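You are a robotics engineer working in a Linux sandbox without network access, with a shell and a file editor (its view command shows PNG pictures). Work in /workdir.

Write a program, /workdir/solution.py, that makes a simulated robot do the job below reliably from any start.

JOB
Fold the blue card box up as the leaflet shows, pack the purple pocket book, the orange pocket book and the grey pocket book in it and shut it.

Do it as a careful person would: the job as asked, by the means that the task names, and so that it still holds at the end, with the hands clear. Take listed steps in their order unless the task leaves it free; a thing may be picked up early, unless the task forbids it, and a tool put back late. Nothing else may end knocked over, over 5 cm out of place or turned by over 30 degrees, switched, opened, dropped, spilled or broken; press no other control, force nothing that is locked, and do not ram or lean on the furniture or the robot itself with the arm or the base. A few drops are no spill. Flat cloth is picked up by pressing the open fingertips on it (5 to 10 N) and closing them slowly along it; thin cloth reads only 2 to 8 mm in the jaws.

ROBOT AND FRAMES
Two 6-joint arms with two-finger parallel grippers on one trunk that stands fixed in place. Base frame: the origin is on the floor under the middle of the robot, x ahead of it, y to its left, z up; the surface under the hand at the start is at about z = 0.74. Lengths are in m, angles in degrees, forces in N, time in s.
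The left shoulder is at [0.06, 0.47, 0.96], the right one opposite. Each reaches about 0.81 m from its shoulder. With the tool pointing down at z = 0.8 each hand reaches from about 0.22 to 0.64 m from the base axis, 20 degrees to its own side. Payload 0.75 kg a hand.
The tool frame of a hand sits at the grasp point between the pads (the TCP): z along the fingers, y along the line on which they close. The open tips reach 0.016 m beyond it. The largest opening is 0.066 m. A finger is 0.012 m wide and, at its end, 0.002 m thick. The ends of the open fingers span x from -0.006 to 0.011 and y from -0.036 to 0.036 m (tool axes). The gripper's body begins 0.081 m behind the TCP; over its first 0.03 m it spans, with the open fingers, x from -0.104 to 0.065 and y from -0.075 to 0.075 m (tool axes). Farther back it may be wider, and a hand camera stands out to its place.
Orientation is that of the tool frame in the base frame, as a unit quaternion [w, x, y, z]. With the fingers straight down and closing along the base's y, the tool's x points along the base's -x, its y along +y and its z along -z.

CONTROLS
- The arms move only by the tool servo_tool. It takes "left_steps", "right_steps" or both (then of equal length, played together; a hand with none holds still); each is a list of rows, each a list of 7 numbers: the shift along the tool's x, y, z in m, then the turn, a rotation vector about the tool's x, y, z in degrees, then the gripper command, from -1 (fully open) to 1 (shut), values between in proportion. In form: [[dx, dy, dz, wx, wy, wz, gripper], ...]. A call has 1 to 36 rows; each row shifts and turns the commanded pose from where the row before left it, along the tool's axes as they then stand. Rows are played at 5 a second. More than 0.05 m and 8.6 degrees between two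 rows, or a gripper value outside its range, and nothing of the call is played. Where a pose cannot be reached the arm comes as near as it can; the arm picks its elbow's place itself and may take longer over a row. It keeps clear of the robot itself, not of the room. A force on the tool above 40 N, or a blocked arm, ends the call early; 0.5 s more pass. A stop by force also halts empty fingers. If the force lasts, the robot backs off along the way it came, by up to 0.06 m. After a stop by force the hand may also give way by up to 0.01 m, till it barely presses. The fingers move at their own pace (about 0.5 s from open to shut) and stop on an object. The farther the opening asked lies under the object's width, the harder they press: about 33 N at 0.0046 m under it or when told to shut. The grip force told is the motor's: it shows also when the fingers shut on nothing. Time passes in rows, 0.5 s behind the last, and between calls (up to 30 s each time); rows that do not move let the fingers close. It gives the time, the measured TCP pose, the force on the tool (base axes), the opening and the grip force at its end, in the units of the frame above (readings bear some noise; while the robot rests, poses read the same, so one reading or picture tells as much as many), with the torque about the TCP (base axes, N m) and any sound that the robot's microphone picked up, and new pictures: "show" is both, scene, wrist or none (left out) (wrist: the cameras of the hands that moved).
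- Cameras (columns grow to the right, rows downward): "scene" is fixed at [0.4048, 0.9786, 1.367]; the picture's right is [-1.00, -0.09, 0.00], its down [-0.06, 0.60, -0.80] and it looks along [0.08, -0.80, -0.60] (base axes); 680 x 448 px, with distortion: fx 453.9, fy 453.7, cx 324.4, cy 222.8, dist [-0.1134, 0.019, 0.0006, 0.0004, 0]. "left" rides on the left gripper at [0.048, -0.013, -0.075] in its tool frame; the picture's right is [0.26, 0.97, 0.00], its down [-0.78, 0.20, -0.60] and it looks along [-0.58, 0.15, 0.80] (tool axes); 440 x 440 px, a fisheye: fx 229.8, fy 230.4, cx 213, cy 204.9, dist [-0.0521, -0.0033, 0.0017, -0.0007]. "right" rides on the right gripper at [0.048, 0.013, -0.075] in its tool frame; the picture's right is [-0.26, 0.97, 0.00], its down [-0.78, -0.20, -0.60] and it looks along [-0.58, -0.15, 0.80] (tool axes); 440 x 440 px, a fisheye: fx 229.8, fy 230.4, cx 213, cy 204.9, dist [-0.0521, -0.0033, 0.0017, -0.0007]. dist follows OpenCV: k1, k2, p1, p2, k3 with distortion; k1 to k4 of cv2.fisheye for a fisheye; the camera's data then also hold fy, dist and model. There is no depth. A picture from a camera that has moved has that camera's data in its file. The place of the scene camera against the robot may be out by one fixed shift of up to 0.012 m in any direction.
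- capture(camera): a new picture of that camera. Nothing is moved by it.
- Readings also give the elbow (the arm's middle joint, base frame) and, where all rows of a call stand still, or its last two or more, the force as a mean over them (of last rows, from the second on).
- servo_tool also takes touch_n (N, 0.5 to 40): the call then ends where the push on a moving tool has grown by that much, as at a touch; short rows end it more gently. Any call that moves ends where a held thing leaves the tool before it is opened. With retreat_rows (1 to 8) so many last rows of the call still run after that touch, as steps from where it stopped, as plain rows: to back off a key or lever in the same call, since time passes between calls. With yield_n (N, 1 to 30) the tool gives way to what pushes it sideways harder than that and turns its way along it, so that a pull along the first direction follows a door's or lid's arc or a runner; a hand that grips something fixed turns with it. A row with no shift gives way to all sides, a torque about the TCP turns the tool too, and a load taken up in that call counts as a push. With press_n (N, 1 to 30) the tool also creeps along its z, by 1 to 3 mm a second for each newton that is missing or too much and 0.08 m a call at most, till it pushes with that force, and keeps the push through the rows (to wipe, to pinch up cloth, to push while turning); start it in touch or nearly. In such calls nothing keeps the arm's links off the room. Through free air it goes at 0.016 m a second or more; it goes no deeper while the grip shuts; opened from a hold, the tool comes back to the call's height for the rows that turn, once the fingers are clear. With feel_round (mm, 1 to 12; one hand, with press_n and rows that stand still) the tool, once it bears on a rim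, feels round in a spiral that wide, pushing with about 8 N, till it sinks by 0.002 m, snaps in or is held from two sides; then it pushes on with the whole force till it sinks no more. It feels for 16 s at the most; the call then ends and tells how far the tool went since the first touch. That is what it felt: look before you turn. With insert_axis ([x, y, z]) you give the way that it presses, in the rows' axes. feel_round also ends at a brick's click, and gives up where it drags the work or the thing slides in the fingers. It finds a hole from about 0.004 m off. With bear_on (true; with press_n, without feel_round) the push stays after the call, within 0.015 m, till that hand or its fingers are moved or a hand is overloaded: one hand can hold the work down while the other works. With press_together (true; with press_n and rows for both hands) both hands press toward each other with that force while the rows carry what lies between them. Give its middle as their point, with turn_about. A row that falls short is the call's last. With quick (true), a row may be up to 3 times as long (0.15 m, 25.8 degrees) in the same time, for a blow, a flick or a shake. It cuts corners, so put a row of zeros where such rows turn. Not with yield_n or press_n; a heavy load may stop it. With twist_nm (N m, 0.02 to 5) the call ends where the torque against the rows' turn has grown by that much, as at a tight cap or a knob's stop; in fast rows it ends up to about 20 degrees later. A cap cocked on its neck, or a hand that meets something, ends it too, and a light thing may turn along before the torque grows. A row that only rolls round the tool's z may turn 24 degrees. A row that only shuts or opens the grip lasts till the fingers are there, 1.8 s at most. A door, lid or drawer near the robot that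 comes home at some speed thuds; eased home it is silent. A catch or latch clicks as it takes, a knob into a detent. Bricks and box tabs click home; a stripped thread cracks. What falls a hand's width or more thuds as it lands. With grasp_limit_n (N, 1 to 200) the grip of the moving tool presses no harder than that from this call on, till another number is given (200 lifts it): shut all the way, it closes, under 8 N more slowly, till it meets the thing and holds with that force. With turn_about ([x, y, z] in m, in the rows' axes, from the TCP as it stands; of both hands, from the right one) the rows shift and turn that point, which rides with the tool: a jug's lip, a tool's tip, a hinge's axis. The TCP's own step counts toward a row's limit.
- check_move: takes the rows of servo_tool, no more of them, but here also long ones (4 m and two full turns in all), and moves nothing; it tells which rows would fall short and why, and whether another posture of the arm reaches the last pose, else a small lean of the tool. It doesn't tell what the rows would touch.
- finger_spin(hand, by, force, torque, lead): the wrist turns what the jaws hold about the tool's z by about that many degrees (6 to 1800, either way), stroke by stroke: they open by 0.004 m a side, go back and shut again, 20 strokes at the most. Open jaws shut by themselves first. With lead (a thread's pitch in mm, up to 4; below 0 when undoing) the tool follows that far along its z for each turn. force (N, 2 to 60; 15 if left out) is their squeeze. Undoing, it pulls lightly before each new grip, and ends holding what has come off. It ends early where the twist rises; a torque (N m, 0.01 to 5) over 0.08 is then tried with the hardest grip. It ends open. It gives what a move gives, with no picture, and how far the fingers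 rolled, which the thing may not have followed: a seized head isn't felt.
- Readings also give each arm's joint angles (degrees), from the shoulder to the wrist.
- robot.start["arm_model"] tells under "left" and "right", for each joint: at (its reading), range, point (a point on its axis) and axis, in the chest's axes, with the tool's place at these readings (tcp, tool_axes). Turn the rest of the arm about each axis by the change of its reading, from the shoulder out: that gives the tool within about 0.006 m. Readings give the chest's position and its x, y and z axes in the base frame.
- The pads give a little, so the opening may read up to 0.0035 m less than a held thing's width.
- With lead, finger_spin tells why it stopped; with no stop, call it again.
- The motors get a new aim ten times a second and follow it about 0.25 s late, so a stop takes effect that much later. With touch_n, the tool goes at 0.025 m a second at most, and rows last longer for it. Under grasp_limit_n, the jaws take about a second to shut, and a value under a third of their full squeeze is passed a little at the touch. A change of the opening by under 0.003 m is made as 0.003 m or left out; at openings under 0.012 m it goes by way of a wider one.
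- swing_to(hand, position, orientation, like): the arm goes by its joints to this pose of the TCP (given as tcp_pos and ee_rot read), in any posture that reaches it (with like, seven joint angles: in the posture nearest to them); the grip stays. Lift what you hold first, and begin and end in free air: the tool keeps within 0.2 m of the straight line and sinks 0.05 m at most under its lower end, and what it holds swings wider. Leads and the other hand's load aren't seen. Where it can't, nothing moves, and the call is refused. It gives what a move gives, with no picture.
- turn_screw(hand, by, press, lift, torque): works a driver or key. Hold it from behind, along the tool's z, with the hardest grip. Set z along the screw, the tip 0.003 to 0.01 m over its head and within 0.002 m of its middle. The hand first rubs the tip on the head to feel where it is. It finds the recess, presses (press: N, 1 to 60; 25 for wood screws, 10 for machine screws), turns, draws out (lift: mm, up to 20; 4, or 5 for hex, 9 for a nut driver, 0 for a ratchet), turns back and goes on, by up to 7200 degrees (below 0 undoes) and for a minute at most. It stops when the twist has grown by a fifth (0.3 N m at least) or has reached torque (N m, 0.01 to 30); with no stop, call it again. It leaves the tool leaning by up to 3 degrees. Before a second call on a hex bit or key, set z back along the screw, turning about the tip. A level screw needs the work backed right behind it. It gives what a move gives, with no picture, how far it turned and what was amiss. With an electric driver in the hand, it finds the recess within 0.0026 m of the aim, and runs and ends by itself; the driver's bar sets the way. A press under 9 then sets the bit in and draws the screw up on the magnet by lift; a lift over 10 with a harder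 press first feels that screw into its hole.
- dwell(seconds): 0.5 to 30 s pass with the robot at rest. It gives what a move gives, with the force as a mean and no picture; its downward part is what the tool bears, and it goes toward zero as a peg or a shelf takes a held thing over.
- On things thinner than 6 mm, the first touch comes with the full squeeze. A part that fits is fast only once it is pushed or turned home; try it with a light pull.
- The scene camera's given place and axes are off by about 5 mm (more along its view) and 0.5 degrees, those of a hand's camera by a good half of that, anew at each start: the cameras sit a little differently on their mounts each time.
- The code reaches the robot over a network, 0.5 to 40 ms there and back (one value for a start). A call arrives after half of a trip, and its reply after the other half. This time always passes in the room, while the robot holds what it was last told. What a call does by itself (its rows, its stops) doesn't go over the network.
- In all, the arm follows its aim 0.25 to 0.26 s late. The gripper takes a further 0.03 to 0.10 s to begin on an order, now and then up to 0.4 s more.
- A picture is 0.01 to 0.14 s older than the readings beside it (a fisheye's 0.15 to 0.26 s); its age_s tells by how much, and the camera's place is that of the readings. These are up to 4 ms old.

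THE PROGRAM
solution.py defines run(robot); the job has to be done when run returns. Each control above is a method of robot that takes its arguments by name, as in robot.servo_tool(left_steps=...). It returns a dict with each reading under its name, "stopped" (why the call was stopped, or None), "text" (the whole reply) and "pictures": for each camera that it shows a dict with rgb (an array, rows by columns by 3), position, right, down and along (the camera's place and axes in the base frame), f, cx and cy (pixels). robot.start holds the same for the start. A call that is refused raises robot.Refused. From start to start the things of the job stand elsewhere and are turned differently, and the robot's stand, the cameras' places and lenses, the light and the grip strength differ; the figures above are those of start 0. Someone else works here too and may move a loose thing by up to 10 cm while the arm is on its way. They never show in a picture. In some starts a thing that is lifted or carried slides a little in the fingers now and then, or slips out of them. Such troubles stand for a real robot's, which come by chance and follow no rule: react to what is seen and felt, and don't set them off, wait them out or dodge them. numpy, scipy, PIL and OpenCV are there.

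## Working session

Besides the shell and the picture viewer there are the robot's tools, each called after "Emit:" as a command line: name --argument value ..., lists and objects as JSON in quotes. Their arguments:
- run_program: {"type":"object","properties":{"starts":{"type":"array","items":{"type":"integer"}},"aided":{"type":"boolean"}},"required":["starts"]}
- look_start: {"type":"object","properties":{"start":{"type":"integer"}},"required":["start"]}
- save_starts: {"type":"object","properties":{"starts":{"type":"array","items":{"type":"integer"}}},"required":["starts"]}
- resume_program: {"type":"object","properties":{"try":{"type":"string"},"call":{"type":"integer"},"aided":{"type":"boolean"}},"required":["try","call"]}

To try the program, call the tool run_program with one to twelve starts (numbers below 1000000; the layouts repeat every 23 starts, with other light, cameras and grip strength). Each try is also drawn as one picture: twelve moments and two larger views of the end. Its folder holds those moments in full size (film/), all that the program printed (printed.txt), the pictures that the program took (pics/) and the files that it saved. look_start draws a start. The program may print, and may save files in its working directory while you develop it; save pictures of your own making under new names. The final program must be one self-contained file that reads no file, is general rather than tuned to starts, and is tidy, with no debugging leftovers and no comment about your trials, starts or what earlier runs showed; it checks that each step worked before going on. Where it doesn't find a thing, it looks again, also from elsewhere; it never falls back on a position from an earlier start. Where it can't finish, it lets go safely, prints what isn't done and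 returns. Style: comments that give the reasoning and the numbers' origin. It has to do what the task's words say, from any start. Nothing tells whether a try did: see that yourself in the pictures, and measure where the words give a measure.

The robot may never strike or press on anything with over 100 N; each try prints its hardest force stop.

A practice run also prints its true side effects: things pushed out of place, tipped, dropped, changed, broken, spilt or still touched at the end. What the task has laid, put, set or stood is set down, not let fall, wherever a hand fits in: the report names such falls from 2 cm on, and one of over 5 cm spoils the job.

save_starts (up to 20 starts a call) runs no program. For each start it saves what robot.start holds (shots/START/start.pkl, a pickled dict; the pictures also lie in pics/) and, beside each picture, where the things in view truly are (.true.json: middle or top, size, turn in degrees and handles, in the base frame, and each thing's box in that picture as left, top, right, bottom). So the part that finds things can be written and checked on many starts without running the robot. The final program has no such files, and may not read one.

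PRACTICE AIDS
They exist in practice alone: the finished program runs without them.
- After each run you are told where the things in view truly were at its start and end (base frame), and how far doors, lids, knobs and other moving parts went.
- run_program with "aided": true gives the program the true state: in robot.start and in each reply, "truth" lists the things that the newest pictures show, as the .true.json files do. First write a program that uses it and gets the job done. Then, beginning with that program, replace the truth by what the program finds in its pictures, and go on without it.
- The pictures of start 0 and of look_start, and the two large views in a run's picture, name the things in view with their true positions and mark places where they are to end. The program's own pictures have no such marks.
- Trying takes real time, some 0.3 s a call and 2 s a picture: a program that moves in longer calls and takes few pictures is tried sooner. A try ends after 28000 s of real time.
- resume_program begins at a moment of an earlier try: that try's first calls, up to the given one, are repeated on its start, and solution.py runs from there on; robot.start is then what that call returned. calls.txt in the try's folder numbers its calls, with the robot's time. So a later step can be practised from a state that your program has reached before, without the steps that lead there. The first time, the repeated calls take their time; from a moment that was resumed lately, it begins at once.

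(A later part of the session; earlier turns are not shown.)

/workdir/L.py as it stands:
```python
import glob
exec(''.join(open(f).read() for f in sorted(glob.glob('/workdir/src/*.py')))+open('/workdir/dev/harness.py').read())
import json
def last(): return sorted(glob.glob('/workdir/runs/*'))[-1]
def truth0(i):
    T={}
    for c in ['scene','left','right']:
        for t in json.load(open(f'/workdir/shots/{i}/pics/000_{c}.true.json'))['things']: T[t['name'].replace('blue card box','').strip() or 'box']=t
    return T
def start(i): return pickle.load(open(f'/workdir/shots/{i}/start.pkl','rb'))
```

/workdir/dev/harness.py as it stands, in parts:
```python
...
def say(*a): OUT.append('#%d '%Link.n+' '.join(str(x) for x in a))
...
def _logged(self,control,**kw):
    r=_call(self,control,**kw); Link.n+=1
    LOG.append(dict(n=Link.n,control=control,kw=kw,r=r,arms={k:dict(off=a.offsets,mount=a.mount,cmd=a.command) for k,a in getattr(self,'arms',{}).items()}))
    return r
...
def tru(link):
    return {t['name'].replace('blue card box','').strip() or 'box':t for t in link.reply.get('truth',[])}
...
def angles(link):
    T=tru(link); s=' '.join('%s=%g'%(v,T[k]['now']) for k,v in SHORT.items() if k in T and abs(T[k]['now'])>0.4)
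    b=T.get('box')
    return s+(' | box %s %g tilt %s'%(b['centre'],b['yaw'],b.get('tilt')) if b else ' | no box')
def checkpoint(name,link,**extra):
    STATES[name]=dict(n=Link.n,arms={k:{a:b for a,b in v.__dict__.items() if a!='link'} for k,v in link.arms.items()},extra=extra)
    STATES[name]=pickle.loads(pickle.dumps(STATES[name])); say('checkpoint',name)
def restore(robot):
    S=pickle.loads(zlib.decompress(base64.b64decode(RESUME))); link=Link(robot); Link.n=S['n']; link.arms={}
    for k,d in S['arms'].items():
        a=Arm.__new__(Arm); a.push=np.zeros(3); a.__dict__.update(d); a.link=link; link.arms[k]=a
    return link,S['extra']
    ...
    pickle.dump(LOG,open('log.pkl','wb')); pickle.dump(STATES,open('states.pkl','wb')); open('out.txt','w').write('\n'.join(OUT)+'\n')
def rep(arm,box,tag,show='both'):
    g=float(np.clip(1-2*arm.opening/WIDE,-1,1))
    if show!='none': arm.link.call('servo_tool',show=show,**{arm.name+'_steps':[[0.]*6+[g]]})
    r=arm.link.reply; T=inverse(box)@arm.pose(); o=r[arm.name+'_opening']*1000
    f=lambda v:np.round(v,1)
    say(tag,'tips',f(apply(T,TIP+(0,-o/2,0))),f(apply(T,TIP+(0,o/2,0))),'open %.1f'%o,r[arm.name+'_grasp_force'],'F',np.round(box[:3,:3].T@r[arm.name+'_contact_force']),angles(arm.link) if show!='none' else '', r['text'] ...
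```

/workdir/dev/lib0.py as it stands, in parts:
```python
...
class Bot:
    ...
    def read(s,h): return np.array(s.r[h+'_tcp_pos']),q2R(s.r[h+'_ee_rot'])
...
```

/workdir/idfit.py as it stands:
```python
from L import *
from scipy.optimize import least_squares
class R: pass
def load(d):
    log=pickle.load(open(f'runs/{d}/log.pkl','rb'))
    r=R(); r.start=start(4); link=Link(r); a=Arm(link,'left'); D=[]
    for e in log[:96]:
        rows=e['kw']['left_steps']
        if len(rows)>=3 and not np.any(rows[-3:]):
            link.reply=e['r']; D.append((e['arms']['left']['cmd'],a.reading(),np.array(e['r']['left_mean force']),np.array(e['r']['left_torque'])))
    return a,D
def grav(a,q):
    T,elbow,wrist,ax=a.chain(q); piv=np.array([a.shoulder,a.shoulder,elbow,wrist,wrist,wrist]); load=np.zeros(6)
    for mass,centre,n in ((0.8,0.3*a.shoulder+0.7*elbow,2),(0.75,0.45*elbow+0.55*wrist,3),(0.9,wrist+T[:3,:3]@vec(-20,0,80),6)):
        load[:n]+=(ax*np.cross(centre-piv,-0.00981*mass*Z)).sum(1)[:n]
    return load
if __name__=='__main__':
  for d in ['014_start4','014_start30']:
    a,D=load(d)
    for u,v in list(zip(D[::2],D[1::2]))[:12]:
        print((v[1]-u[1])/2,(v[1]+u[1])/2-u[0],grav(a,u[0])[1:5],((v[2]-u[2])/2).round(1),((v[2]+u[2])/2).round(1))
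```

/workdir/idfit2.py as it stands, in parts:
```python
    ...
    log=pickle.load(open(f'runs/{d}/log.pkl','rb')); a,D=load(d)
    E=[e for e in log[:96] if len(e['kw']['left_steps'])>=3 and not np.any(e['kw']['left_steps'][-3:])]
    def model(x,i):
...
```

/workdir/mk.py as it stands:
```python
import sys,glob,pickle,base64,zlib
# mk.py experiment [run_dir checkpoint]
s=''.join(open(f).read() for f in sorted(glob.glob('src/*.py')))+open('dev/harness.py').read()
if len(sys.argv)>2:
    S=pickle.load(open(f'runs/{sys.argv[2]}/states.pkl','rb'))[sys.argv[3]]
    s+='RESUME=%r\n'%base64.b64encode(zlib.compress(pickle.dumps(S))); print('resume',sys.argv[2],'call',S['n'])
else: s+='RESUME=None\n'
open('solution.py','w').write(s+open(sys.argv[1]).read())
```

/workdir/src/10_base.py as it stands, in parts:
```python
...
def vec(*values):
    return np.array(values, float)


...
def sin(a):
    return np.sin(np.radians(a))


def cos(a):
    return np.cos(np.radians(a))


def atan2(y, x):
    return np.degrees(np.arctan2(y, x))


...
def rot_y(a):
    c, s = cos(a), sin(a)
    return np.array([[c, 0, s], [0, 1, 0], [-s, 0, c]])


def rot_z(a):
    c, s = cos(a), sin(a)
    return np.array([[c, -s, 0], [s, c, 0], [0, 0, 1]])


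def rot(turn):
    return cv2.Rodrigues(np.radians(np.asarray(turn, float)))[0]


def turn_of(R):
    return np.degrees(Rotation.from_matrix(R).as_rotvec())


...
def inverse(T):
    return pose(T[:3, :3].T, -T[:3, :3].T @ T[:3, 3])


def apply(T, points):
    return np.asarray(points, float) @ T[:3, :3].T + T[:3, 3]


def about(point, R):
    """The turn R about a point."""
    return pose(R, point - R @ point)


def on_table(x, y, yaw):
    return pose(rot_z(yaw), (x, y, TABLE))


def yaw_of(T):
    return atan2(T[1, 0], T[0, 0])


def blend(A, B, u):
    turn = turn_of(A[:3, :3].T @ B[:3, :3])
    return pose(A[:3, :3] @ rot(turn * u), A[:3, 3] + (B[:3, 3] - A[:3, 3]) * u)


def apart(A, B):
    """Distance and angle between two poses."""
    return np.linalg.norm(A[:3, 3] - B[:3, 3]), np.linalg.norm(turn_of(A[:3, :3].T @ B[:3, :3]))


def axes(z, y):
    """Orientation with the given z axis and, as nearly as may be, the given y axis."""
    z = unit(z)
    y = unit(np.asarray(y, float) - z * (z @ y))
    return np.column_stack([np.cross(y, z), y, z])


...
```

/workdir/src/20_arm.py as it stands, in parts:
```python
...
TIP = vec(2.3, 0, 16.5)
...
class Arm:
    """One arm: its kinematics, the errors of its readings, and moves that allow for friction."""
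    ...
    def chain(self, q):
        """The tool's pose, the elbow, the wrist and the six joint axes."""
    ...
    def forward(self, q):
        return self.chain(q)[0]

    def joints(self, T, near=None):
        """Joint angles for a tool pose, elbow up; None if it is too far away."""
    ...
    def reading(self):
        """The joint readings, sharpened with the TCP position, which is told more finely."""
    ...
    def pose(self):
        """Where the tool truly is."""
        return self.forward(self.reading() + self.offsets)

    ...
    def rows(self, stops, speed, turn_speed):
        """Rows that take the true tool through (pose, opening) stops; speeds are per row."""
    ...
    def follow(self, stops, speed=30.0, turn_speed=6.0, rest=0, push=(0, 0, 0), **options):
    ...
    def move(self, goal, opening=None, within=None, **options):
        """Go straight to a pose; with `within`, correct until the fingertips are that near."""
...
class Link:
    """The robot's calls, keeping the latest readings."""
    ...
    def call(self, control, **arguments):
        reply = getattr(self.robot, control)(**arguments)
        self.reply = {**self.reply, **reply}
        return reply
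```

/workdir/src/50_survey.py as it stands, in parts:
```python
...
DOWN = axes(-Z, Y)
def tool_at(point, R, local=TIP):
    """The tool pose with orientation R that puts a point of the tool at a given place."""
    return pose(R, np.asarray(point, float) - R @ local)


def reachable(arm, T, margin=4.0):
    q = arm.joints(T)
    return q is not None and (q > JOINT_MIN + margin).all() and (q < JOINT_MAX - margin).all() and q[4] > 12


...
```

Emit:
resume_program --try "007_start4" --call 16 --aided true

```text
start 4: the program ran to its end; ended at 62 s after 27 calls; force stops 0; side effects: none; picture: runs/016_start4/film.png
truly, at the start (base frame, m): blue card box middle [0.367, 0.157, 0.741], turned -74.0 degrees; purple pocket book middle [0.413, -0.101, 0.748], turned 72.0 degrees; blue card box inside top [0.369, 0.157, 0.743], turned -74.0 degrees; orange pocket book middle [0.335, -0.221, 0.748], turned 152.0 degrees; grey pocket book middle [0.337, -0.456, 0.748], turned 105.0 degrees; blue card box right front ear middle [0.318, 0.006, 0.741], turned to -0.0 degrees (shut 90.0, open 0.0); blue card box right side middle [0.404, 0.031, 0.741], turned to 0.0 degrees (shut 90.0, open 0.0); blue card box front wall middle [0.283, 0.132, 0.741], turned to -0.0 degrees (shut 90.0, open 0.0); blue card box wall top middle [0.256, 0.124, 0.741], turned to -0.0 degrees (shut 90.0, open 0.0); blue card box inner wall middle [0.231, 0.117, 0.741], turned to -0.0 degrees (shut 90.0, open 0.0); blue card box right back ear middle [0.488, 0.056, 0.741], turned to 0.0 degrees (shut 90.0, open 0.0); blue card box back wall middle [0.452, 0.182, 0.741], turned to -0.0 degrees (shut 90.0, open 0.0); blue card box left front ear middle [0.244, 0.257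, 0.741], turned to -0.0 degrees (shut 90.0, open 0.0); blue card box left side middle [0.33, 0.282, 0.741], turned to 0.0 degrees (shut 90.0, open 0.0); letter i block middle [0.245, -0.217, 0.752], turned -88.0 degrees; blue card box right lid wing middle [0.568, 0.091, 0.741], turned to 0.0 degrees (shut 90.0, open 0.0)
truly, at the end (base frame, m): blue card box middle [0.365, 0.156, 0.742], turned -71.0 degrees; purple pocket book middle [0.413, -0.101, 0.748], turned 72.0 degrees; blue card box inside top [0.366, 0.156, 0.743], turned -71.0 degrees; orange pocket book middle [0.335, -0.221, 0.748], turned 152.0 degrees; grey pocket book middle [0.337, -0.456, 0.748], turned 105.0 degrees; blue card box left side middle [0.323, 0.279, 0.742], turned to 0.1 degrees (shut 90.0, open 0.0); blue card box left back ear middle [0.406, 0.308, 0.742], turned to 1.1 degrees (shut 90.0, open 0.0); blue card box left front ear middle [0.238, 0.25, 0.742], turned to 0.1 degrees (shut 90.0, open 0.0); blue card box back wall middle [0.448, 0.184, 0.742], turned to 0.0 degrees (shut 90.0, open 0.0); blue card box front wall middle [0.281, 0.127, 0.742], turned to 0.2 degrees (shut 90.0, open 0.0); blue card box left lid wing middle [0.491, 0.325, 0.742], turned to 0.0 degrees (shut 90.0, open 0.0); blue card box wall top middle [0.255, 0.118, 0.742], turned to 0.0 degrees (shut 90.0, open 0.0); blue card box inner wall middle [0.23, 0.11, 0.742], turned to 0.1 degrees (shut 90.0, open 0.0); blue card box lid middle [0.527, 0.211, 0.742], turned to -0.0 degrees (shut 90.0, open 0.0); blue card box right side middle [0.407, 0.032, 0.742], turned to 0.5 degrees (shut 90.0, open 0.0); blue card box right back ear middle [0.49, 0.061, 0.742], turned to 0.9 degrees (shut 90.0, open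 0.0)
truly, parts that move: blue card box right front ear turns from 90 (shut) to 0 (open) degrees: -0 at the start, -0 to 0.3 on the way, 0.2 at the end; blue card box right side turns from 90 (shut) to 0 (open) degrees: 0 at the start, 0 to 0.5 on the way, 0.5 at the end; blue card box front wall turns from 90 (shut) to 0 (open) degrees: -0 at the start, -0.5 to 0.3 on the way, 0.2 at the end; blue card box wall top turns from 90 (shut) to 0 (open) degrees: -0 at the start, -0 to 0.1 on the way, 0 at the end; blue card box inner wall turns from 90 (shut) to 0 (open) degrees: -0 at the start, -0 to 0.1 on the way, 0.1 at the end; blue card box right back ear turns from 90 (shut) to 0 (open) degrees: 0 at the start, 0 to 1 on the way, 0.9 at the end; blue card box back wall turns from 90 (shut) to 0 (open) degrees: -0 at the start, -0.9 to -0 on the way, 0 at the end; blue card box left front ear turns from 90 (shut) to 0 (open) degrees: -0 at the start, -0.4 to 0.1 on the way, 0.1 at the end
```

```bash
cd /workdir && cat $(ls -d runs/*|tail -1)/out.txt
```

```text
#22 above tips [157.4  -1.    1. ] [98.6 -0.8  4. ] open 58.9 0.1 F [ 0. -0.  2.]  
#23 z tips [161.6   1.1   0.7] [102.8   0.7   3.1] open 58.9 0.1 F [-8. -4.  1.]  
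#24 push tips [161.1   1.    1. ] [102.9   0.9   3. ] open 58.3 0.1 F [ 6.  4. 17.]  
#25 o tips [153.4   0.9   1.2] [103.8   0.8   3. ] open 49.6 13.0 F [ 3.  1. 13.]  
#27 lifted tips [129.9   0.4  36.2] [102.6   0.5   4.2] open 42.1 0.1 F [ 2.  2. 20.]  | box [0.365, 0.159, 0.742] -73 tilt 0 
#29 open tips [145.    1.9  56.6] [104.    1.7   7. ] open 64.3 0.6 F [ 1.  0. -5.] BW=-0.9 | box [0.367, 0.158, 0.744] -73 tilt 1 
#31 later tips [152.2   1.5  81.7] [91.7  1.5 60. ] open 64.2 0.0 F [-7. -3. -0.] RS=0.5 LBE=1.1 RBE=1 FW=-0.5 RW=0.8 | box [0.362, 0.16, 0.742] -71 tilt 0 
#34 above tips [-101.6   -0.3    5.9] [-159.7   -0.5    3.3] open 58.2 0.1 F [-0. -0.  1.]  
#35 z tips [-102.1    0.5    2.9] [-160.3    0.6    0.3] open 58.2 0.0 F [-3. -4.  2.]  
#36 push tips [-102.1    0.6    2.6] [-160.3    0.6    0. ] open 58.2 0.0 F [-1. -1. 16.]  
#37 o tips [-105.3    0.2    2.4] [-155.8    0.1    0.4] open 50.5 16.4 F [-5. -1. 17.]  
#39 lifted tips [-106.9    0.6    4.3] [-134.     0.8   36.4] open 42.0 0.1 F [-9. -4. 18.] RS=0.5 LBE=1.1 RBE=0.9 | box [0.362, 0.159, 0.741] -71 tilt 0 
#41 open tips [-103.     1.1    7.5] [-143.9    1.    56.7] open 64.0 0.1 F [ 6.  2. -4.] RS=0.5 LBE=1.1 RBE=0.9 | box [0.365, 0.156, 0.742] -71 tilt 0 
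#43 later tips [-92.3   0.3  61.1] [-152.4    0.3   82.9] open 64.0 0.1 F [ 6.  3. -2.] RS=0.5 LBE=1.1 RBE=0.9 | box [0.365, 0.156, 0.742] -71 tilt 0 
#43 checkpoint lifted
```

```bash
cd /workdir && python3 - <<'EOF'
from L import *
log=pickle.load(open('runs/015_start4/log.pkl','rb'))
for e in log[6:16]:
    r=e['r']; T={t['name'].replace('blue card box','').strip() or 'box':t for t in r.get('truth',[])}
    print(e['n'],r['clock'],len(e['kw'].get('left_steps',[])),'truth' in r,len(T),T.get('right side',{}).get('now'),r['left_opening'],r['left_grasp_force'],[round(x[6],3) for x in e['kw']['left_steps']])
print(T['right side'],T['box'])
EOF
```

```text
23 33.5 4 True 16 0.0 0.0589 0.0 [-0.758, -0.758, -0.758, -0.758]
24 34.4 2 True 16 0.0 0.0588 0.2 [-0.758, -0.758]
25 36.1 6 True 16 0.1 0.0519 0.7 [-0.712, -0.667, -0.621, -0.576, -0.576, -0.576]
26 37.4 4 True 16 0.5 0.0488 6.0 [-0.5, -0.424, -0.424, -0.424]
27 38.6 3 True 16 12.7 0.0481 8.4 [-0.404, -0.384, -0.364]
28 39.3 1 True 16 12.8 0.0481 8.9 [-0.364]
29 40.4 3 True 16 0.0 0.0433 0.1 [-0.354, -0.343, -0.333]
30 41.1 1 True 16 0.0 0.0435 0.0 [-0.333]
31 42.2 3 True 16 0.0 0.0433 0.0 [-0.323, -0.313, -0.303]
32 43.0 1 True 16 0.0 0.0433 0.1 [-0.303]
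{'name': 'blue card box right side', 'centre': [0.403, 0.034, 0.742], 'moves': 'turns', 'axis': [-0.96, -0.28, 0.0], 'pivot': [0.396, 0.058, 0.741], 'now': 0.0, 'shut_open': [90.0, 0.0]} {'name': 'blue card box', 'centre': [0.367, 0.16, 0.741], 'size': [0.213, 0.128, 0.003], 'yaw': -74.0, 'tilt': 0, 'foot_top_z': [0.74, 0.743]}
```

```bash
cd /workdir && python3 - <<'EOF'
s=open('dev/harness.py').read()
s=s.replace("def rep(arm,box,tag,show='both'):","def rep(arm,box,tag,show='none'):").replace("angles(arm.link) if show!='none' else ''","angles(arm.link)").replace("r[arm.name+'_contact_force']","r.get(arm.name+'_mean force') if 'mean force' in r['text'] else box[:3,:3].T@r[arm.name+'_contact_force']")
open('dev/harness.py','w').write(s)
EOF
cat > dev/e9.py <<'EOF'
def main(robot):
    link=Link(robot); rng=np.random.default_rng(1); D=[]; C=[]
    for name in ('left',):
        a=Arm(link,name); a.lag=lambda q,h:np.zeros(6); a.command=a.reading(); q0=a.command.copy(); home=a.forward(q0)
        def go(q,rest=3,n=1):
            A,B=a.forward(a.command),a.forward(q); d,an=apart(A,B); n=int(max(n,np.ceil(d/40),np.ceil(an/8))); rows=[]
            for k in range(n):
                s=inverse(blend(A,B,k/n))@blend(A,B,(k+1)/n); rows.append([*map(float,s[:3,3]/1000),*map(float,turn_of(s[:3,:3])),1.])
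            a.command=q; rows+=[[0.]*6+[1.]]*rest
            for k in range(0,len(rows),36): r=link.call('servo_tool',**{name+'_steps':rows[k:k+36]})
            assert not r['stopped'],r['text']
            return {k:v for k,v in r.items() if k.startswith(name)}
        k=0; sg=1 if name=='left' else -1
        while k<16:
            p=vec(rng.uniform(300,600),sg*rng.uniform(100,520),rng.uniform(830,860))
            R=rot_z(atan2(*(p-a.shoulder)[1::-1]))@rot((rng.uniform(-45,45),rng.uniform(-50,30),0))@rot_z(rng.uniform(-70,70))@DOWN
            T=pose(R,p)
            if not reachable(a,T,10): continue
            q=a.joints(T); k+=1
            for m in range(3):
                h=rng.choice([-1.,1.],6)
                for hh in (h,-h):
                    go(q-3*hh,0); r=go(q,3,8); D.append(dict(q0=q0,q=q,h=hh,r=r))
        for p in ((330,300),(400,200),(500,130)):
            R=rot_z(atan2(p[1]-470,p[0]-60))@DOWN
            go(a.joints(pose(R,(*p,820)))); go(a.joints(pose(R,(*p,775))),3,6)
            for z in np.arange(773,720,-2):
                q=a.joints(pose(R,(*p,z))); r=go(q); C.append(dict(q=q,r=r))
                if r['left_mean force'][2]>27: break
            for z in np.arange(z+2,776,2):
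                q=a.joints(pose(R,(*p,z))); r=go(q); C.append(dict(q=q,r=r))
            go(a.joints(pose(R,(*p,820))))
    pickle.dump((D,C),open('id.pkl','wb'))
EOF
python3 mk.py dev/e9.py
```

```text
(no output)
```

Emit:
run_program --starts '[4]' --aided true

```text
start 4: the program ran to its end; ended at 540 s after 315 calls; force stops 0; side effects: none; picture: runs/017_start4/film.png
truly, at the start (base frame, m): blue card box middle [0.367, 0.157, 0.741], turned -74.0 degrees; purple pocket book middle [0.413, -0.101, 0.748], turned 72.0 degrees; blue card box inside top [0.369, 0.157, 0.743], turned -74.0 degrees; orange pocket book middle [0.335, -0.221, 0.748], turned 152.0 degrees; grey pocket book middle [0.337, -0.456, 0.748], turned 105.0 degrees; blue card box right front ear middle [0.318, 0.006, 0.741], turned to -0.0 degrees (shut 90.0, open 0.0); blue card box right side middle [0.404, 0.031, 0.741], turned to 0.0 degrees (shut 90.0, open 0.0); blue card box front wall middle [0.283, 0.132, 0.741], turned to -0.0 degrees (shut 90.0, open 0.0); blue card box wall top middle [0.256, 0.124, 0.741], turned to -0.0 degrees (shut 90.0, open 0.0); blue card box inner wall middle [0.231, 0.117, 0.741], turned to -0.0 degrees (shut 90.0, open 0.0); blue card box right back ear middle [0.488, 0.056, 0.741], turned to 0.0 degrees (shut 90.0, open 0.0); blue card box back wall middle [0.452, 0.182, 0.741], turned to -0.0 degrees (shut 90.0, open 0.0); blue card box left front ear middle [0.244, 0.257, 0.741], turned to -0.0 degrees (shut 90.0, open 0.0); blue card box left side middle [0.33, 0.282, 0.741], turned to 0.0 degrees (shut 90.0, open 0.0); letter i block middle [0.245, -0.217, 0.752], turned -88.0 degrees; blue card box right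 lid wing middle [0.568, 0.091, 0.741], turned to 0.0 degrees (shut 90.0, open 0.0)
truly, at the end (base frame, m): blue card box middle [0.365, 0.158, 0.742], turned -73.0 degrees; purple pocket book middle [0.413, -0.101, 0.748], turned 72.0 degrees; blue card box inside top [0.367, 0.158, 0.743], turned -73.0 degrees; orange pocket book middle [0.335, -0.221, 0.748], turned 152.0 degrees; grey pocket book middle [0.337, -0.456, 0.748], turned 105.0 degrees; blue card box back wall middle [0.45, 0.183, 0.742], turned to -0.0 degrees (shut 90.0, open 0.0); blue card box right back ear middle [0.486, 0.058, 0.742], turned to 0.0 degrees (shut 90.0, open 0.0); blue card box right lid wing middle [0.566, 0.093, 0.742], turned to 0.2 degrees (shut 90.0, open 0.0); blue card box lid middle [0.529, 0.207, 0.741], turned to 0.0 degrees (shut 90.0, open 0.0); blue card box right side middle [0.402, 0.033, 0.742], turned to 0.0 degrees (shut 90.0, open 0.0); blue card box lid flap middle [0.605, 0.229, 0.741], turned to 0.0 degrees (shut 90.0, open 0.0); blue card box left lid wing middle [0.498, 0.322, 0.742], turned to 0.0 degrees (shut 90.0, open 0.0); blue card box left back ear middle [0.412, 0.308, 0.742], turned to 0.1 degrees (shut 90.0, open 0.0); blue card box front wall middle [0.281, 0.133, 0.741], turned to 0.0 degrees (shut 90.0, open 0.0); blue card box right front ear middle [0.316, 0.007, 0.742], turned to 0.0 degrees (shut 90.0, open 0.0); blue card box left side middle [0.328, 0.283, 0.742], turned to 0.0 degrees (shut 90.0, open 0.0)
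truly, parts that move: blue card box right front ear turns from 90 (shut) to 0 (open) degrees: -0 at the start, -0 to -0 on the way, 0 at the end; blue card box right side turns from 90 (shut) to 0 (open) degrees: 0 at the start, 0 to 0 on the way, 0 at the end; blue card box front wall turns from 90 (shut) to 0 (open) degrees: -0 at the start, -0 to -0 on the way, 0 at the end; blue card box wall top turns from 90 (shut) to 0 (open) degrees: -0 at the start, -0 to -0 on the way, -0 at the end; blue card box inner wall turns from 90 (shut) to 0 (open) degrees: -0 at the start, -0 to -0 on the way, -0 at the end; blue card box right back ear turns from 90 (shut) to 0 (open) degrees: 0 at the start, 0 to 0 on the way, 0 at the end; blue card box back wall turns from 90 (shut) to 0 (open) degrees: -0 at the start, -0.1 to -0 on the way, -0 at the end; blue card box left front ear turns from 90 (shut) to 0 (open) degrees: -0 at the start, -0 to 0.4 on the way, 0.4 at the end
```

```bash
cd /workdir && cat > idfit3.py <<'EOF'
from idfit import *
D,C=pickle.load(open('runs/017_start4/id.pkl','rb'))
r=R(); r.start=start(4); link=Link(r); a=Arm(link,'left')
def qcmd(x,c):
    Cc=about(vec(400,350,1000),rot(x[3:6]))@a.forward(c); Cc[:3,3]+=x[:3]
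    return a.joints(Cc,c)
def model(x,d):
    qc=qcmd(x,d['q']); G=grav(a,qc)
    return qc+x[6:12]*G-d['h']*(x[12:18]+x[18:24]*np.abs(G))
def f(x,full=False):
    out=[]
    for d in D:
        q=model(x,d); T=a.forward(q); r=d['r']; w=r['left_ee_rot']
        out.append(np.r_[T[:3,3]-np.array(r['left_tcp_pos'])*1000,turn_of(T[:3,:3].T@Rotation.from_quat([*w[1:],w[0]]).as_matrix()),q-np.delete(r['left_joint angles'],2)])
    out=np.array(out)
    if full: return out
    return np.r_[(out/np.r_[[.3]*3,[.2]*9]).ravel(),x[:3]/30,x[3:6]/10,x[6:]/1]
x=least_squares(f,np.zeros(24)).x
print('cmd0',x[:6],'\n sag',x[6:12].round(3),'\n play',x[12:18],'perload',x[18:].round(3),'\n rms',f(x,True).std(0))
print('start',a.forward(qcmd(x,D[0]['q0']))[:3])
for mode in ('all','three','full'):
    A=[];B=[]
    for d in D:
        q=model(x,d);T,el,wr,ax=a.chain(q);piv=np.array([a.shoulder,a.shoulder,el,wr,wr,wr]);G=grav(a,q)
        Jt=np.cross(ax,(T[:3,3]-piv)/1000)
        if mode=='three': Jt[3:]=0
        P=np.linalg.pinv(Jt) if mode!='full' else np.linalg.pinv(np.c_[Jt,ax])[:3]
        A.append(np.c_[(P*d['h'])[:,:5],(P*d['h']*np.abs(G))[:,1:3],(P*G)[:,1:3],np.eye(3)]);B.append(d['r']['left_mean force'])
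    A=np.vstack(A);B=np.concatenate(B);c=np.linalg.lstsq(A,B,rcond=None)[0];print(mode,c,np.std(B-A@c),B.std())
for d in C:
    link.reply=d['r']; q=a.reading(); print('%.0f'%a.forward(d['q'])[2,3],a.forward(q)[:3,3].round(1),(q-qcmd(x,d['q']))[[1,2,4]],d['r']['left_mean force']) if int(round(a.forward(d['q'])[2,3]))%4==1 else 0
EOF
python3 idfit3.py
```

```text
cmd0 [-0.18 -0.37  5.93 -1.28 -0.7   0.17] 
 sag [0.   0.15 0.1  0.49 0.23 0.07] 
 play [0.16 0.15 0.35 0.13 0.11 0.09] perload [ 0.    0.08  0.   -0.13  0.13 -0.14] 
 rms [0.81 0.48 0.89 0.17 0.14 0.18 0.09 0.23 0.25 0.23 0.19 0.24]
start [[ -1.     0.     0.   345.47]
 [  0.     1.    -0.01  70.86]
 [ -0.    -0.01  -1.   980.49]]
all [-0.04  0.25 -0.2   0.03 -0.09 -0.21 -0.28 -0.09 -0.16  0.12 -0.04 -2.25] 1.3109266342805717 3.019670299740653
three [-0.04  0.3  -0.34 -0.   -0.   -0.19 -0.12 -0.06 -0.11  0.14 -0.08 -1.77] 1.1223800395031267 3.019670299740653
full [-0.07 -0.26 -0.72 -0.06 -0.16 -0.12  0.04  0.03  0.01  0.11 -0.05 -0.42] 0.39525432786495523 3.019670299740653
773 [331.8 297.  778.3] [0.06 0.21 0.11] [0.79, -0.27, 2.57]
769 [332.4 296.8 774.5] [0.03 0.19 0.05] [0.7, -0.31, 2.13]
765 [332.1 296.8 771.1] [-0.07  0.19  0.21] [0.53, -0.36, 2.21]
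761 [332.3 296.7 766.6] [0.03 0.18 0.12] [0.88, -0.3, 2.57]
757 [332.3 296.7 763.2] [-0.07  0.15  0.31] [0.16, 0.27, 2.43]
753 [332.3 296.9 759.1] [-0.06  0.17  0.31] [0.37, 0.22, 3.11]
749 [332.5 296.9 759. ] [-0.76  0.21  0.91] [-3.94, 3.71, 20.88]
749 [332.6 296.9 758.9] [-0.74  0.2   0.9 ] [-5.95, 5.18, 25.69]
753 [332.5 296.9 759. ] [-0.05  0.19  0.21] [-1.77, 1.4, 12.88]
757 [331.3 297.3 759.3] [ 0.62  0.16 -0.08] [1.58, -0.67, 0.06]
761 [329.7 297.8 759.2] [ 1.36  0.14 -0.31] [3.57, -1.99, -4.98]
765 [329.1 298.2 764. ] [ 1.16  0.28 -0.21] [3.05, -1.66, -4.7]
769 [328.7 298.1 767.5] [ 1.22  0.3  -0.24] [2.8, -1.29, -4.56]
773 [328.9 298.3 771.3] [ 1.27  0.29 -0.27] [3.03, -1.61, -4.49]
773 [401.8 197.2 780.2] [0.23 0.1  0.32] [0.54, 0.08, 2.27]
769 [402.3 196.7 777.1] [0.15 0.02 0.41] [0.26, -0.26, 2.22]
765 [401.7 196.8 772.8] [0.13 0.15 0.34] [0.63, -0.17, 2.33]
761 [401.8 196.6 768.6] [0.15 0.16 0.27] [0.83, -0.35, 2.29]
757 [401.2 197.  763.9] [0.23 0.17 0.39] [-1.08, 0.9, 2.18]
753 [402.1 196.6 761.1] [0.06 0.2  0.23] [0.86, -0.28, 2.61]
749 [401.9 196.7 759.3] [-0.23  0.21  0.61] [-2.42, 2.11, 8.26]
745 [402.6 196.2 759.2] [-0.77  0.26  0.83] [-5.2, 4.8, 18.38]
741 [403.8 194.9 759.2] [-1.31  0.3   0.83] [-6.61, 5.41, 23.9]
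737 [404.7 194.6 759.2] [-1.87  0.37  1.04] [-9.26, 7.9, 29.85]
741 [404.9 194.4 759.3] [-1.33  0.33  0.45] [-5.14, 4.85, 25.1]
745 [404.9 194.3 759.4] [-0.79  0.28 -0.05] [-2.97, 2.55, 17.0]
749 [404.8 194.3 759.4] [-0.25  0.25 -0.55] [-0.67, 0.23, 11.81]
753 [402.9 195.8 759.3] [ 0.29  0.22 -0.37] [2.14, -1.62, 2.21]
757 [401.4 197.  759.2] [ 0.81  0.26 -0.41] [3.6, -2.74, -0.89]
761 [399.4 198.3 759.3] [ 1.31  0.29 -0.31] [4.19, -3.0, -3.03]
765 [398.7 199.  761.7] [ 1.49  0.34 -0.32] [4.96, -4.01, -4.07]
769 [397.9 199.5 764.6] [ 1.6   0.41 -0.28] [4.17, -3.04, -4.38]
773 [398.2 199.3 769.9] [ 1.37  0.53 -0.4 ] [4.93, -3.91, -3.93]
773 [499.5 125.8 782.2] [-0.11  0.82 -0.16] [1.07, -1.15, 2.24]
769 [499.2 126.3 777.4] [-0.01  0.79 -0.03] [-0.55, -0.06, 2.39]
765 [499.5 126.  773.4] [ 0.02  0.72 -0.06] [-0.17, 0.19, 2.41]
761 [499.5 126.  769.5] [ 0.    0.73 -0.03] [-0.59, 0.31, 2.38]
757 [499.8 125.9 766. ] [-0.05  0.76 -0.09] [0.16, -0.34, 2.03]
753 [498.9 126.4 760.7] [0.07 0.77 0.09] [-2.19, 1.16, 2.1]
749 [499.2 126.2 759.3] [-0.21  0.81  0.21] [-4.2, 3.65, 5.19]
745 [499.4 126.2 759.3] [-0.64  0.85  0.58] [-7.12, 5.13, 10.21]
741 [500.9 124.9 759.1] [-0.88  0.53  0.78] [-9.85, 7.62, 16.44]
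737 [502.2 124.1 759.2] [-1.29  0.51  0.83] [-9.49, 7.61, 21.27]
733 [503.1 123.5 759.2] [-1.72  0.58  0.91] [-10.34, 8.42, 23.1]
729 [504.6 122.2 759.1] [-2.02  0.37  1.02] [-12.21, 9.71, 26.47]
729 [505.2 121.7 759.3] [-2.01  0.33  0.87] [-13.22, 10.54, 25.97]
733 [505.2 121.7 759.3] [-1.55  0.22  0.51] [-6.81, 5.37, 23.6]
737 [505.2 121.8 759.4] [-1.11  0.14  0.16] [-3.23, 2.3, 18.68]
741 [505.1 121.8 759.5] [-0.66  0.03 -0.13] [-1.29, 0.84, 14.28]
745 [505.  121.8 759.6] [-0.23 -0.02 -0.5 ] [4.36, -3.55, 9.0]
749 [503.8 122.5 759.5] [ 0.21 -0.07 -0.49] [5.67, -4.8, 6.15]
753 [502.4 123.8 759.5] [ 0.59 -0.01 -0.45] [6.52, -5.09, 4.03]
757 [500.6 125.  759.3] [ 0.89  0.23 -0.53] [8.24, -6.79, 1.95]
761 [499.  126.5 759.3] [ 1.26  0.33 -0.41] [7.83, -6.23, 0.01]
765 [496.9 127.9 759.4] [ 1.64  0.38 -0.17] [5.03, -4.17, -2.23]
769 [495.9 128.9 759.3] [ 2.07  0.36 -0.14] [6.97, -5.66, -3.73]
773 [496.  128.9 764.2] [ 1.86  0.58 -0.28] [8.74, -6.96, -4.46]
```

```bash
cd /workdir && cat > dev/e10.py <<'EOF'
def main(robot):
    link,ex=restore(robot); L=link.arms['left']; box=ex['box']; s=-1
    def P(x,z,phi,o):
        R=rot_y(-s*phi)@axes(-Z,-X)
        return box@tool_at((s*x,0,z),R,TIP+(0,s*o/2,0))
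    for phi,xs in ((6,(95,102,103,104,105,106,107,108,109,110,111,112,152,154,155,156,157,158,162)),):
        L.move(P(95,40,phi,58),58)
        for x in xs:
            L.move(P(x,10,phi,58),speed=3); L.move(P(x,6,phi,58),speed=1.5,within=0.5)
            L.follow([(P(x,0,phi,58),None)],speed=1,rest=2,push=(0,0,-3))
            r=link.reply; T=inverse(box)@L.pose(); o=r['left_opening']*1000
            say(x,apply(T,TIP+(0,s*o/2,0)).round(1)[[0,2]],round(r['left_mean force'][2]),tru(link)['box']['centre'][:2])
EOF
python3 mk.py dev/e10.py 007_start4 cal
```

```text
resume 007_start4 call 16
```

Emit:
resume_program --try "007_start4" --call 16 --aided true

```text
start 4: the program ran to its end; ended at 171 s after 108 calls; force stops 0; side effects: none; picture: runs/018_start4/film.png
truly, at the start (base frame, m): blue card box middle [0.367, 0.157, 0.741], turned -74.0 degrees; purple pocket book middle [0.413, -0.101, 0.748], turned 72.0 degrees; blue card box inside top [0.369, 0.157, 0.743], turned -74.0 degrees; orange pocket book middle [0.335, -0.221, 0.748], turned 152.0 degrees; grey pocket book middle [0.337, -0.456, 0.748], turned 105.0 degrees; blue card box right front ear middle [0.318, 0.006, 0.741], turned to -0.0 degrees (shut 90.0, open 0.0); blue card box right side middle [0.404, 0.031, 0.741], turned to 0.0 degrees (shut 90.0, open 0.0); blue card box front wall middle [0.283, 0.132, 0.741], turned to -0.0 degrees (shut 90.0, open 0.0); blue card box wall top middle [0.256, 0.124, 0.741], turned to -0.0 degrees (shut 90.0, open 0.0); blue card box inner wall middle [0.231, 0.117, 0.741], turned to -0.0 degrees (shut 90.0, open 0.0); blue card box right back ear middle [0.488, 0.056, 0.741], turned to 0.0 degrees (shut 90.0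, open 0.0); blue card box back wall middle [0.452, 0.182, 0.741], turned to -0.0 degrees (shut 90.0, open 0.0); blue card box left front ear middle [0.244, 0.257, 0.741], turned to -0.0 degrees (shut 90.0, open 0.0); blue card box left side middle [0.33, 0.282, 0.741], turned to 0.0 degrees (shut 90.0, open 0.0); letter i block middle [0.245, -0.217, 0.752], turned -88.0 degrees; blue card box right lid wing middle [0.568, 0.091, 0.741], turned to 0.0 degrees (shut 90.0, open 0.0)
truly, at the end (base frame, m): blue card box middle [0.368, 0.156, 0.742], turned -74.0 degrees; purple pocket book middle [0.413, -0.101, 0.748], turned 72.0 degrees; blue card box inside top [0.37, 0.156, 0.743], turned -74.0 degrees; orange pocket book middle [0.335, -0.221, 0.748], turned 152.0 degrees; grey pocket book middle [0.337, -0.456, 0.748], turned 105.0 degrees; blue card box left side middle [0.333, 0.282, 0.742], turned to -0.0 degrees (shut 90.0, open 0.0); blue card box left front ear middle [0.246, 0.257, 0.742], turned to 0.1 degrees (shut 90.0, open 0.0); blue card box left back ear middle [0.417, 0.306, 0.742], turned to 0.1 degrees (shut 90.0, open 0.0); blue card box left lid wing middle [0.503, 0.319, 0.742], turned to 0.0 degrees (shut 90.0, open 0.0); blue card box front wall middle [0.283, 0.132, 0.742], turned to 0.0 degrees (shut 90.0, open 0.0); blue card box back wall middle [0.453, 0.18, 0.742], turned to -0.0 degrees (shut 90.0, open 0.0); blue card box wall top middle [0.257, 0.124, 0.742], turned to -0.0 degrees (shut 90.0, open 0.0); blue card box inner wall middle [0.231, 0.117, 0.742], turned to -0.0 degrees (shut 90.0, open 0.0); blue card box lid middle [0.533, 0.203, 0.742], turned to 0.0 degrees (shut 90.0, open 0.0); letter i block middle [0.245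, -0.217, 0.752], turned -88.0 degrees; blue card box lid flap middle [0.609, 0.224, 0.742], turned to -0.0 degrees (shut 90.0, open 0.0)
truly, parts that move: blue card box right front ear turns from 90 (shut) to 0 (open) degrees: -0 at the start, -0 to -0 on the way, -0 at the end; blue card box right side turns from 90 (shut) to 0 (open) degrees: 0 at the start, 0 to 0 on the way, 0 at the end; blue card box front wall turns from 90 (shut) to 0 (open) degrees: -0 at the start, -0 to -0 on the way, 0 at the end; blue card box wall top turns from 90 (shut) to 0 (open) degrees: -0 at the start, -0 to -0 on the way, -0 at the end; blue card box inner wall turns from 90 (shut) to 0 (open) degrees: -0 at the start, -0 to -0 on the way, -0 at the end; blue card box right back ear turns from 90 (shut) to 0 (open) degrees: 0 at the start, 0 to 0 on the way, 0 at the end; blue card box back wall turns from 90 (shut) to 0 (open) degrees: -0 at the start, -0 to -0 on the way, -0 at the end; blue card box left front ear turns from 90 (shut) to 0 (open) degrees: -0 at the start, -0 to 0.1 on the way, 0.1 at the end
```

```bash
cd /workdir && cat $(ls -d runs/*|tail -1)/out.txt
```

```text
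#24 95 [-96.2   2.7] 17 [0.367, 0.157]
#29 102 [-101.5    2.7] 15 [0.368, 0.156]
#36 103 [-102.4    2.7] 13 [0.368, 0.156]
#43 104 [-103.6    2.7] 13 [0.368, 0.156]
#46 105 [-105.2    2.9] 13 [0.368, 0.156]
#51 106 [-106.     2.7] 14 [0.368, 0.156]
#57 107 [-106.1    2.4] 15 [0.368, 0.156]
#60 108 [-107.2    2.3] 14 [0.368, 0.156]
#67 109 [-108.4    2.4] 17 [0.368, 0.156]
#70 110 [-109.6    2.7] 16 [0.368, 0.155]
#77 111 [-110.3    2.6] 13 [0.368, 0.155]
#84 112 [-112.9    2.5] 17 [0.368, 0.156]
#90 152 [-149.9    2.8] 14 [0.368, 0.156]
#97 154 [-154.1    2.7] 16 [0.368, 0.156]
#102 155 [-154.7    2.5] 16 [0.368, 0.156]
#108 156 [-154.9    2.3] 12 [0.369, 0.156]
#115 157 [-156.7    0.3] 3 [0.368, 0.156]
#120 158 [-158.4   -0. ] 7 [0.368, 0.156]
#124 162 [-163.1   -0.3] 8 [0.368, 0.156]
```

```bash
cd /workdir && python3 - <<'EOF'
s=open('dev/harness.py').read()
s=s.replace("dict(off=a.offsets,mount=a.mount,cmd=a.command)","dict(off=a.offsets,mount=a.mount,cmd=a.command,all=pickle.loads(pickle.dumps({k:v for k,v in a.__dict__.items() if k!='link'})))")
open('dev/harness.py','w').write(s)
import pickle,numpy as np
S=pickle.load(open('runs/007_start4/states.pkl','rb'))['cal']; log=pickle.load(open('runs/012_start4/log.pkl','rb'))
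S['n']=log[-1]['n']; S['arms']['left']['command']=log[-1]['arms']['left']['cmd']; S['arms']['left']['opening']=64
pickle.dump({'end':S},open('runs/012_start4/states.pkl','wb'))
EOF
cat >> dev/harness.py <<'EOF'
def tbox(link,box,ref):
    t=tru(link)['box']; return on_table(*(box[:2,3]+np.array(t['centre'][:2])*1000-ref),yaw_of(box))
EOF
cat > dev/e11.py <<'EOF'
def main(robot):
    link,ex=restore(robot); L=link.arms['left']; box=tbox(link,ex['box'],(367,157))
    def G(th,r,a,off=0):
        # point at radius r, angle th from the hinge; tool leaning a above level; off: finger offset
        R=rot_y(a-90)@axes(-Z,-X)
        return box@tool_at((-106.5-r*cos(th),0,1.5+r*sin(th)),R,TIP+(0,off,0))
    L.move(G(90,70,110)); L.move(G(40,90,45),30); L.move(G(5,56,40,15),speed=15); L.move(G(1,56,40,15),speed=1,within=0.5); rep(L,box,'pre')
    L.follow([(G(1.2,42,40,15),None)],speed=2); rep(L,box,'under')
    L.follow([(G(20,38,40,15),None)],speed=3); rep(L,box,'20')
    L.follow([(G(38,36,40,4),8)],speed=3); rep(L,box,'38')
    L.follow([(G(40,36,40),0)],rest=3); rep(L,box,'grip','both'); checkpoint('grip',link,box=box)
    for top in (60,90,110,135):
        th0=tru(link)['left side']['now']
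        for th in np.linspace(th0,top,3)[1:]: L.follow([(G(t,36,t),0) for t in np.linspace(th0,th,4)[1:]],turn_speed=3,rest=3); th0=th; rep(L,box,'th%d'%th); say((box[:3,:3].T@link.reply['left_torque']).round(2))
        L.follow([(G(top,36,top),66)],rest=4); rep(L,box,'released'); link.call('dwell',seconds=10); rep(L,box,'later')
        t=max(40,tru(link)['left side']['now']); L.move(G(t,36,t)); L.follow([(G(t,36,t),0)],rest=3)
    link.call('capture',camera='scene')
EOF
python3 mk.py dev/e11.py 012_start4 end; tail -3 runs/012_start4/calls.txt | cut -c1-100
```

```text
resume 012_start4 call 31
29 41.3 s servo_tool
30 51.8 s dwell
31 52.5 s servo_tool
```

Emit:
resume_program --try "012_start4" --call 31 --aided true

```text
start 4: the program ran to its end; ended at 168 s after 35 calls; force stops 0; side effects: none; picture: runs/019_start4/film.png
truly, at the start (base frame, m): blue card box middle [0.367, 0.157, 0.741], turned -74.0 degrees; purple pocket book middle [0.413, -0.101, 0.748], turned 72.0 degrees; blue card box inside top [0.369, 0.157, 0.743], turned -74.0 degrees; orange pocket book middle [0.335, -0.221, 0.748], turned 152.0 degrees; grey pocket book middle [0.337, -0.456, 0.748], turned 105.0 degrees; blue card box right front ear middle [0.318, 0.006, 0.741], turned to -0.0 degrees (shut 90.0, open 0.0); blue card box right side middle [0.404, 0.031, 0.741], turned to 0.0 degrees (shut 90.0, open 0.0); blue card box front wall middle [0.283, 0.132, 0.741], turned to -0.0 degrees (shut 90.0, open 0.0); blue card box wall top middle [0.256, 0.124, 0.741], turned to -0.0 degrees (shut 90.0, open 0.0); blue card box inner wall middle [0.231, 0.117, 0.741], turned to -0.0 degrees (shut 90.0, open 0.0); blue card box right back ear middle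 [0.488, 0.056, 0.741], turned to 0.0 degrees (shut 90.0, open 0.0); blue card box back wall middle [0.452, 0.182, 0.741], turned to -0.0 degrees (shut 90.0, open 0.0); blue card box left front ear middle [0.244, 0.257, 0.741], turned to -0.0 degrees (shut 90.0, open 0.0); blue card box left side middle [0.33, 0.282, 0.741], turned to 0.0 degrees (shut 90.0, open 0.0); letter i block middle [0.245, -0.217, 0.752], turned -88.0 degrees; blue card box right lid wing middle [0.568, 0.091, 0.741], turned to 0.0 degrees (shut 90.0, open 0.0)
truly, at the end (base frame, m): blue card box middle [0.377, 0.129, 0.742], turned -73.0 degrees; purple pocket book middle [0.413, -0.101, 0.748], turned 72.0 degrees; blue card box inside top [0.379, 0.13, 0.743], turned -73.0 degrees; orange pocket book middle [0.335, -0.221, 0.748], turned 152.0 degrees; grey pocket book middle [0.337, -0.456, 0.748], turned 105.0 degrees; blue card box left side middle [0.339, 0.254, 0.745], turned to 7.2 degrees (shut 90.0, open 0.0); blue card box left back ear middle [0.423, 0.279, 0.744], turned to -0.1 degrees (shut 90.0, open 0.0); blue card box left front ear middle [0.253, 0.227, 0.744], turned to -0.2 degrees (shut 90.0, open 0.0); blue card box left lid wing middle [0.509, 0.294, 0.742], turned to 0.2 degrees (shut 90.0, open 0.0); blue card box back wall middle [0.462, 0.155, 0.742], turned to -0.0 degrees (shut 90.0, open 0.0); blue card box front wall middle [0.293, 0.103, 0.742], turned to 0.1 degrees (shut 90.0, open 0.0); blue card box wall top middle [0.267, 0.095, 0.742], turned to 0.0 degrees (shut 90.0, open 0.0); blue card box inner wall middle [0.241, 0.087, 0.742], turned to 0.0 degrees (shut 90.0, open 0.0); blue card box lid middle [0.541, 0.179, 0.741], turned to 0.0 degrees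 (shut 90.0, open 0.0); blue card box lid flap middle [0.616, 0.202, 0.742], turned to 0.0 degrees (shut 90.0, open 0.0); blue card box right side middle [0.416, 0.004, 0.742], turned to 0.0 degrees (shut 90.0, open 0.0)
truly, parts that move: blue card box right front ear turns from 90 (shut) to 0 (open) degrees: -0 at the start, -0 to -0 on the way, -0 at the end; blue card box right side turns from 90 (shut) to 0 (open) degrees: 0 at the start, 0 to 0 on the way, 0 at the end; blue card box front wall turns from 90 (shut) to 0 (open) degrees: -0 at the start, -0.1 to 0.1 on the way, 0.1 at the end; blue card box wall top turns from 90 (shut) to 0 (open) degrees: -0 at the start, -0 to -0 on the way, 0 at the end; blue card box inner wall turns from 90 (shut) to 0 (open) degrees: -0 at the start, -0 to -0 on the way, 0 at the end; blue card box right back ear turns from 90 (shut) to 0 (open) degrees: 0 at the start, 0 to 0.1 on the way, 0.1 at the end; blue card box back wall turns from 90 (shut) to 0 (open) degrees: -0 at the start, -0 to -0 on the way, -0 at the end; blue card box left front ear turns from 90 (shut) to 0 (open) degrees: -0 at the start, -0.2 to -0 on the way, -0.2 at the end
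```

```bash
cd /workdir && cat $(ls -d runs/*|tail -1)/out.txt
```

```text
#36 pre tips [-143.3   -0.1   25.9] [-162.8    0.     2.6] open 30.4 0.1 F [-1. -2.  3.] LS=6.3 | box [0.368, 0.149, 0.742] -74 tilt 0 
#37 under tips [-129.1    1.2   25.1] [-148.7    1.     1.9] open 30.4 0.1 F [-1. -2.  3.] LS=6.3 | box [0.368, 0.149, 0.742] -74 tilt 0 
#38 20 tips [-123.7    0.    36.5] [-143.4   -0.2   13.3] open 30.4 0.2 F [-0.  3. -6.] LS=6.9 | box [0.37, 0.145, 0.746] -74 tilt 2 
#39 38 tips [-130.1   -0.5   29.7] [-135.8   -0.5   22.9] open 8.9 0.0 F [ 0.  2. -5.] LS=7.2 | box [0.374, 0.135, 0.742] -73 tilt 0 
#41 grip tips [-133.8   -0.9   24.9] [-133.8   -0.9   24.9] open 0.0 26.2 F [1. 0. 1.] LS=7.2 | box [0.374, 0.135, 0.742] -73 tilt 0 
#41 checkpoint grip
#42 th33 tips [-136.7    0.9   20.7] [-136.7    0.9   20.7] open 0.0 25.5 F [-0.  2. -6.] LS=7.2 | box [0.374, 0.135, 0.742] -73 tilt 0 
#42 [ 0.04 -0.14 -0.1 ]
#43 th60 tips [-124.     2.1   33.2] [-124.     2.1   33.2] open 0.0 26.5 F [-0.  1. -4.] LS=7.2 | box [0.374, 0.135, 0.742] -73 tilt 0 
#43 [-0.11 -0.15 -0.02]
#44 released tips [-96.1   0.9  49.6] [-153.     0.8   16.6] open 65.8 0.0 F [ 3.  3. -4.] LS=7.2 | box [0.374, 0.135, 0.742] -73 tilt 0 
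#45 later tips [-96.1   0.8  49.6] [-153.     0.7   16.6] open 65.8 0.1 F [ 3.  3. -4.] LS=7.2 | box [0.374, 0.135, 0.742] -73 tilt 0 
#48 th48 tips [-130.4    1.5   28.9] [-130.4    1.5   28.9] open 0.0 24.7 F [-1. -0. -4.] LS=7.2 | box [0.374, 0.135, 0.742] -73 tilt 0 
#48 [-0.06 -0.15  0.  ]
#49 th90 tips [-104.5    2.1   37.2] [-104.5    2.1   37.2] open 0.0 24.7 F [-4. -2.  1.] LS=7.2 | box [0.374, 0.135, 0.742] -73 tilt 0 
#49 [ 0.06 -0.15  0.06]
#50 released tips [-71.8   0.6  38.4] [-137.6    0.8   37.6] open 65.8 0.1 F [ 4.  3. -4.] LS=7.2 | box [0.374, 0.135, 0.742] -73 tilt 0 
#51 later tips [-71.8   0.6  38.4] [-137.6    0.8   37.6] open 65.8 0.0 F [ 4.  3. -4.] LS=7.2 | box [0.374, 0.135, 0.742] -73 tilt 0 
#54 th58 tips [-125.7    1.7   32.4] [-125.7    1.7   32.4] open 0.0 25.3 F [-1.  0. -4.] LS=7.2 | box [0.374, 0.135, 0.742] -73 tilt 0 
#54 [-0.1  -0.15 -0.05]
#55 th110 tips [-92.    0.7  33.8] [-92.    0.7  33.8] open 0.0 26.0 F [-5. -3.  1.] LS=7.2 | box [0.374, 0.135, 0.742] -73 tilt 0 
#55 [-0.03 -0.17  0.04]
#56 released tips [-60.    1.2  25.1] [-122.1    1.    46.8] open 65.8 0.0 F [ 1.  1. -3.] LS=7.2 | box [0.374, 0.135, 0.742] -73 tilt 0 
#57 later tips [-60.    1.2  25.2] [-122.1    1.    46.9] open 65.8 0.1 F [ 1.  1. -4.] LS=7.2 | box [0.374, 0.135, 0.742] -73 tilt 0 
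#60 th71 tips [-116.3    3.2   36.6] [-116.3    3.2   36.6] open 0.0 24.1 F [ 0. -1. -4.] LS=7.2 | box [0.374, 0.135, 0.742] -73 tilt 0 
#60 [ 0.15 -0.06  0.11]
#61 th135 tips [-79.6  -0.9  22.7] [-79.6  -0.9  22.7] open 0.0 23.6 F [-6. -3.  2.] LS=7.2 | box [0.374, 0.135, 0.742] -73 tilt 0 
#61 [-0.06 -0.15 -0.01]
#62 released tips [-55.8   0.4   4.5] [-102.6    0.8   50.3] open 65.5 0.1 F [-0.  0. -0.] LS=7.2 | box [0.376, 0.131, 0.741] -73 tilt 0 
#63 later tips [-55.6   0.4   4.4] [-102.6    0.8   50.3] open 65.7 0.1 F [-0.  0. -1.] LS=7.2 | box [0.376, 0.131, 0.741] -73 tilt 0 
```

```bash
cd /workdir && cat > dev/e8.py <<'EOF'
def main(robot):
    link,ex=restore(robot); L=link.arms['left']; box=ex['box']
    for s in (1,-1):
        def P(x,z,phi,o):
            R=rot_y(-s*phi)@axes(-Z,-X)
            return box@tool_at((s*x,0,z),R,TIP+(0,s*o/2,0))
        p0=-2.4; zc=2.8; F=vec(0,0,-22)
        L.move(P(97,60,p0,64),64); L.move(P(97,12,p0,64),speed=10);L.move(P(97,6,p0,64),speed=2,within=0.7); rep(L,box,'above')
        L.follow([(P(97,3,p0,64),None)],speed=1,rest=1)
        L.follow([(P(97,zc,p0,64),None)],rest=1,push=F); rep(L,box,'push')
        L.follow([(P(97,zc,p0,58),58)],speed=1,push=F)
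        F=F+box[:3,0]*-s*5
        L.follow([(P(96,zc,p0,58),0)],rest=5,push=F,grasp_limit_n=10); rep(L,box,'o')
        for phi in (3,8,14,20,26,32,40,48): 
            o=link.reply['left_opening']*1000
            if o<30: break
            L.follow([(P(96-0.2*phi,zc+1.5*sin(phi),phi,o),0)],turn_speed=1.5,rest=2,push=F); rep(L,box,'phi%d'%phi); say((box[:3,:3].T@link.reply['left_torque']).round(2))
        L.follow([(P(96-0.2*phi,5,phi,64),64)],rest=3,grasp_limit_n=200); rep(L,box,'open')
        L.move(P(80,60,phi,64)); rep(L,box,'later','scene')
        box=tbox(link,ex['box'],(367,157))
    checkpoint('lifted',link,box=box)
EOF
python3 mk.py dev/e8.py 007_start4 cal
```

```text
resume 007_start4 call 16
```

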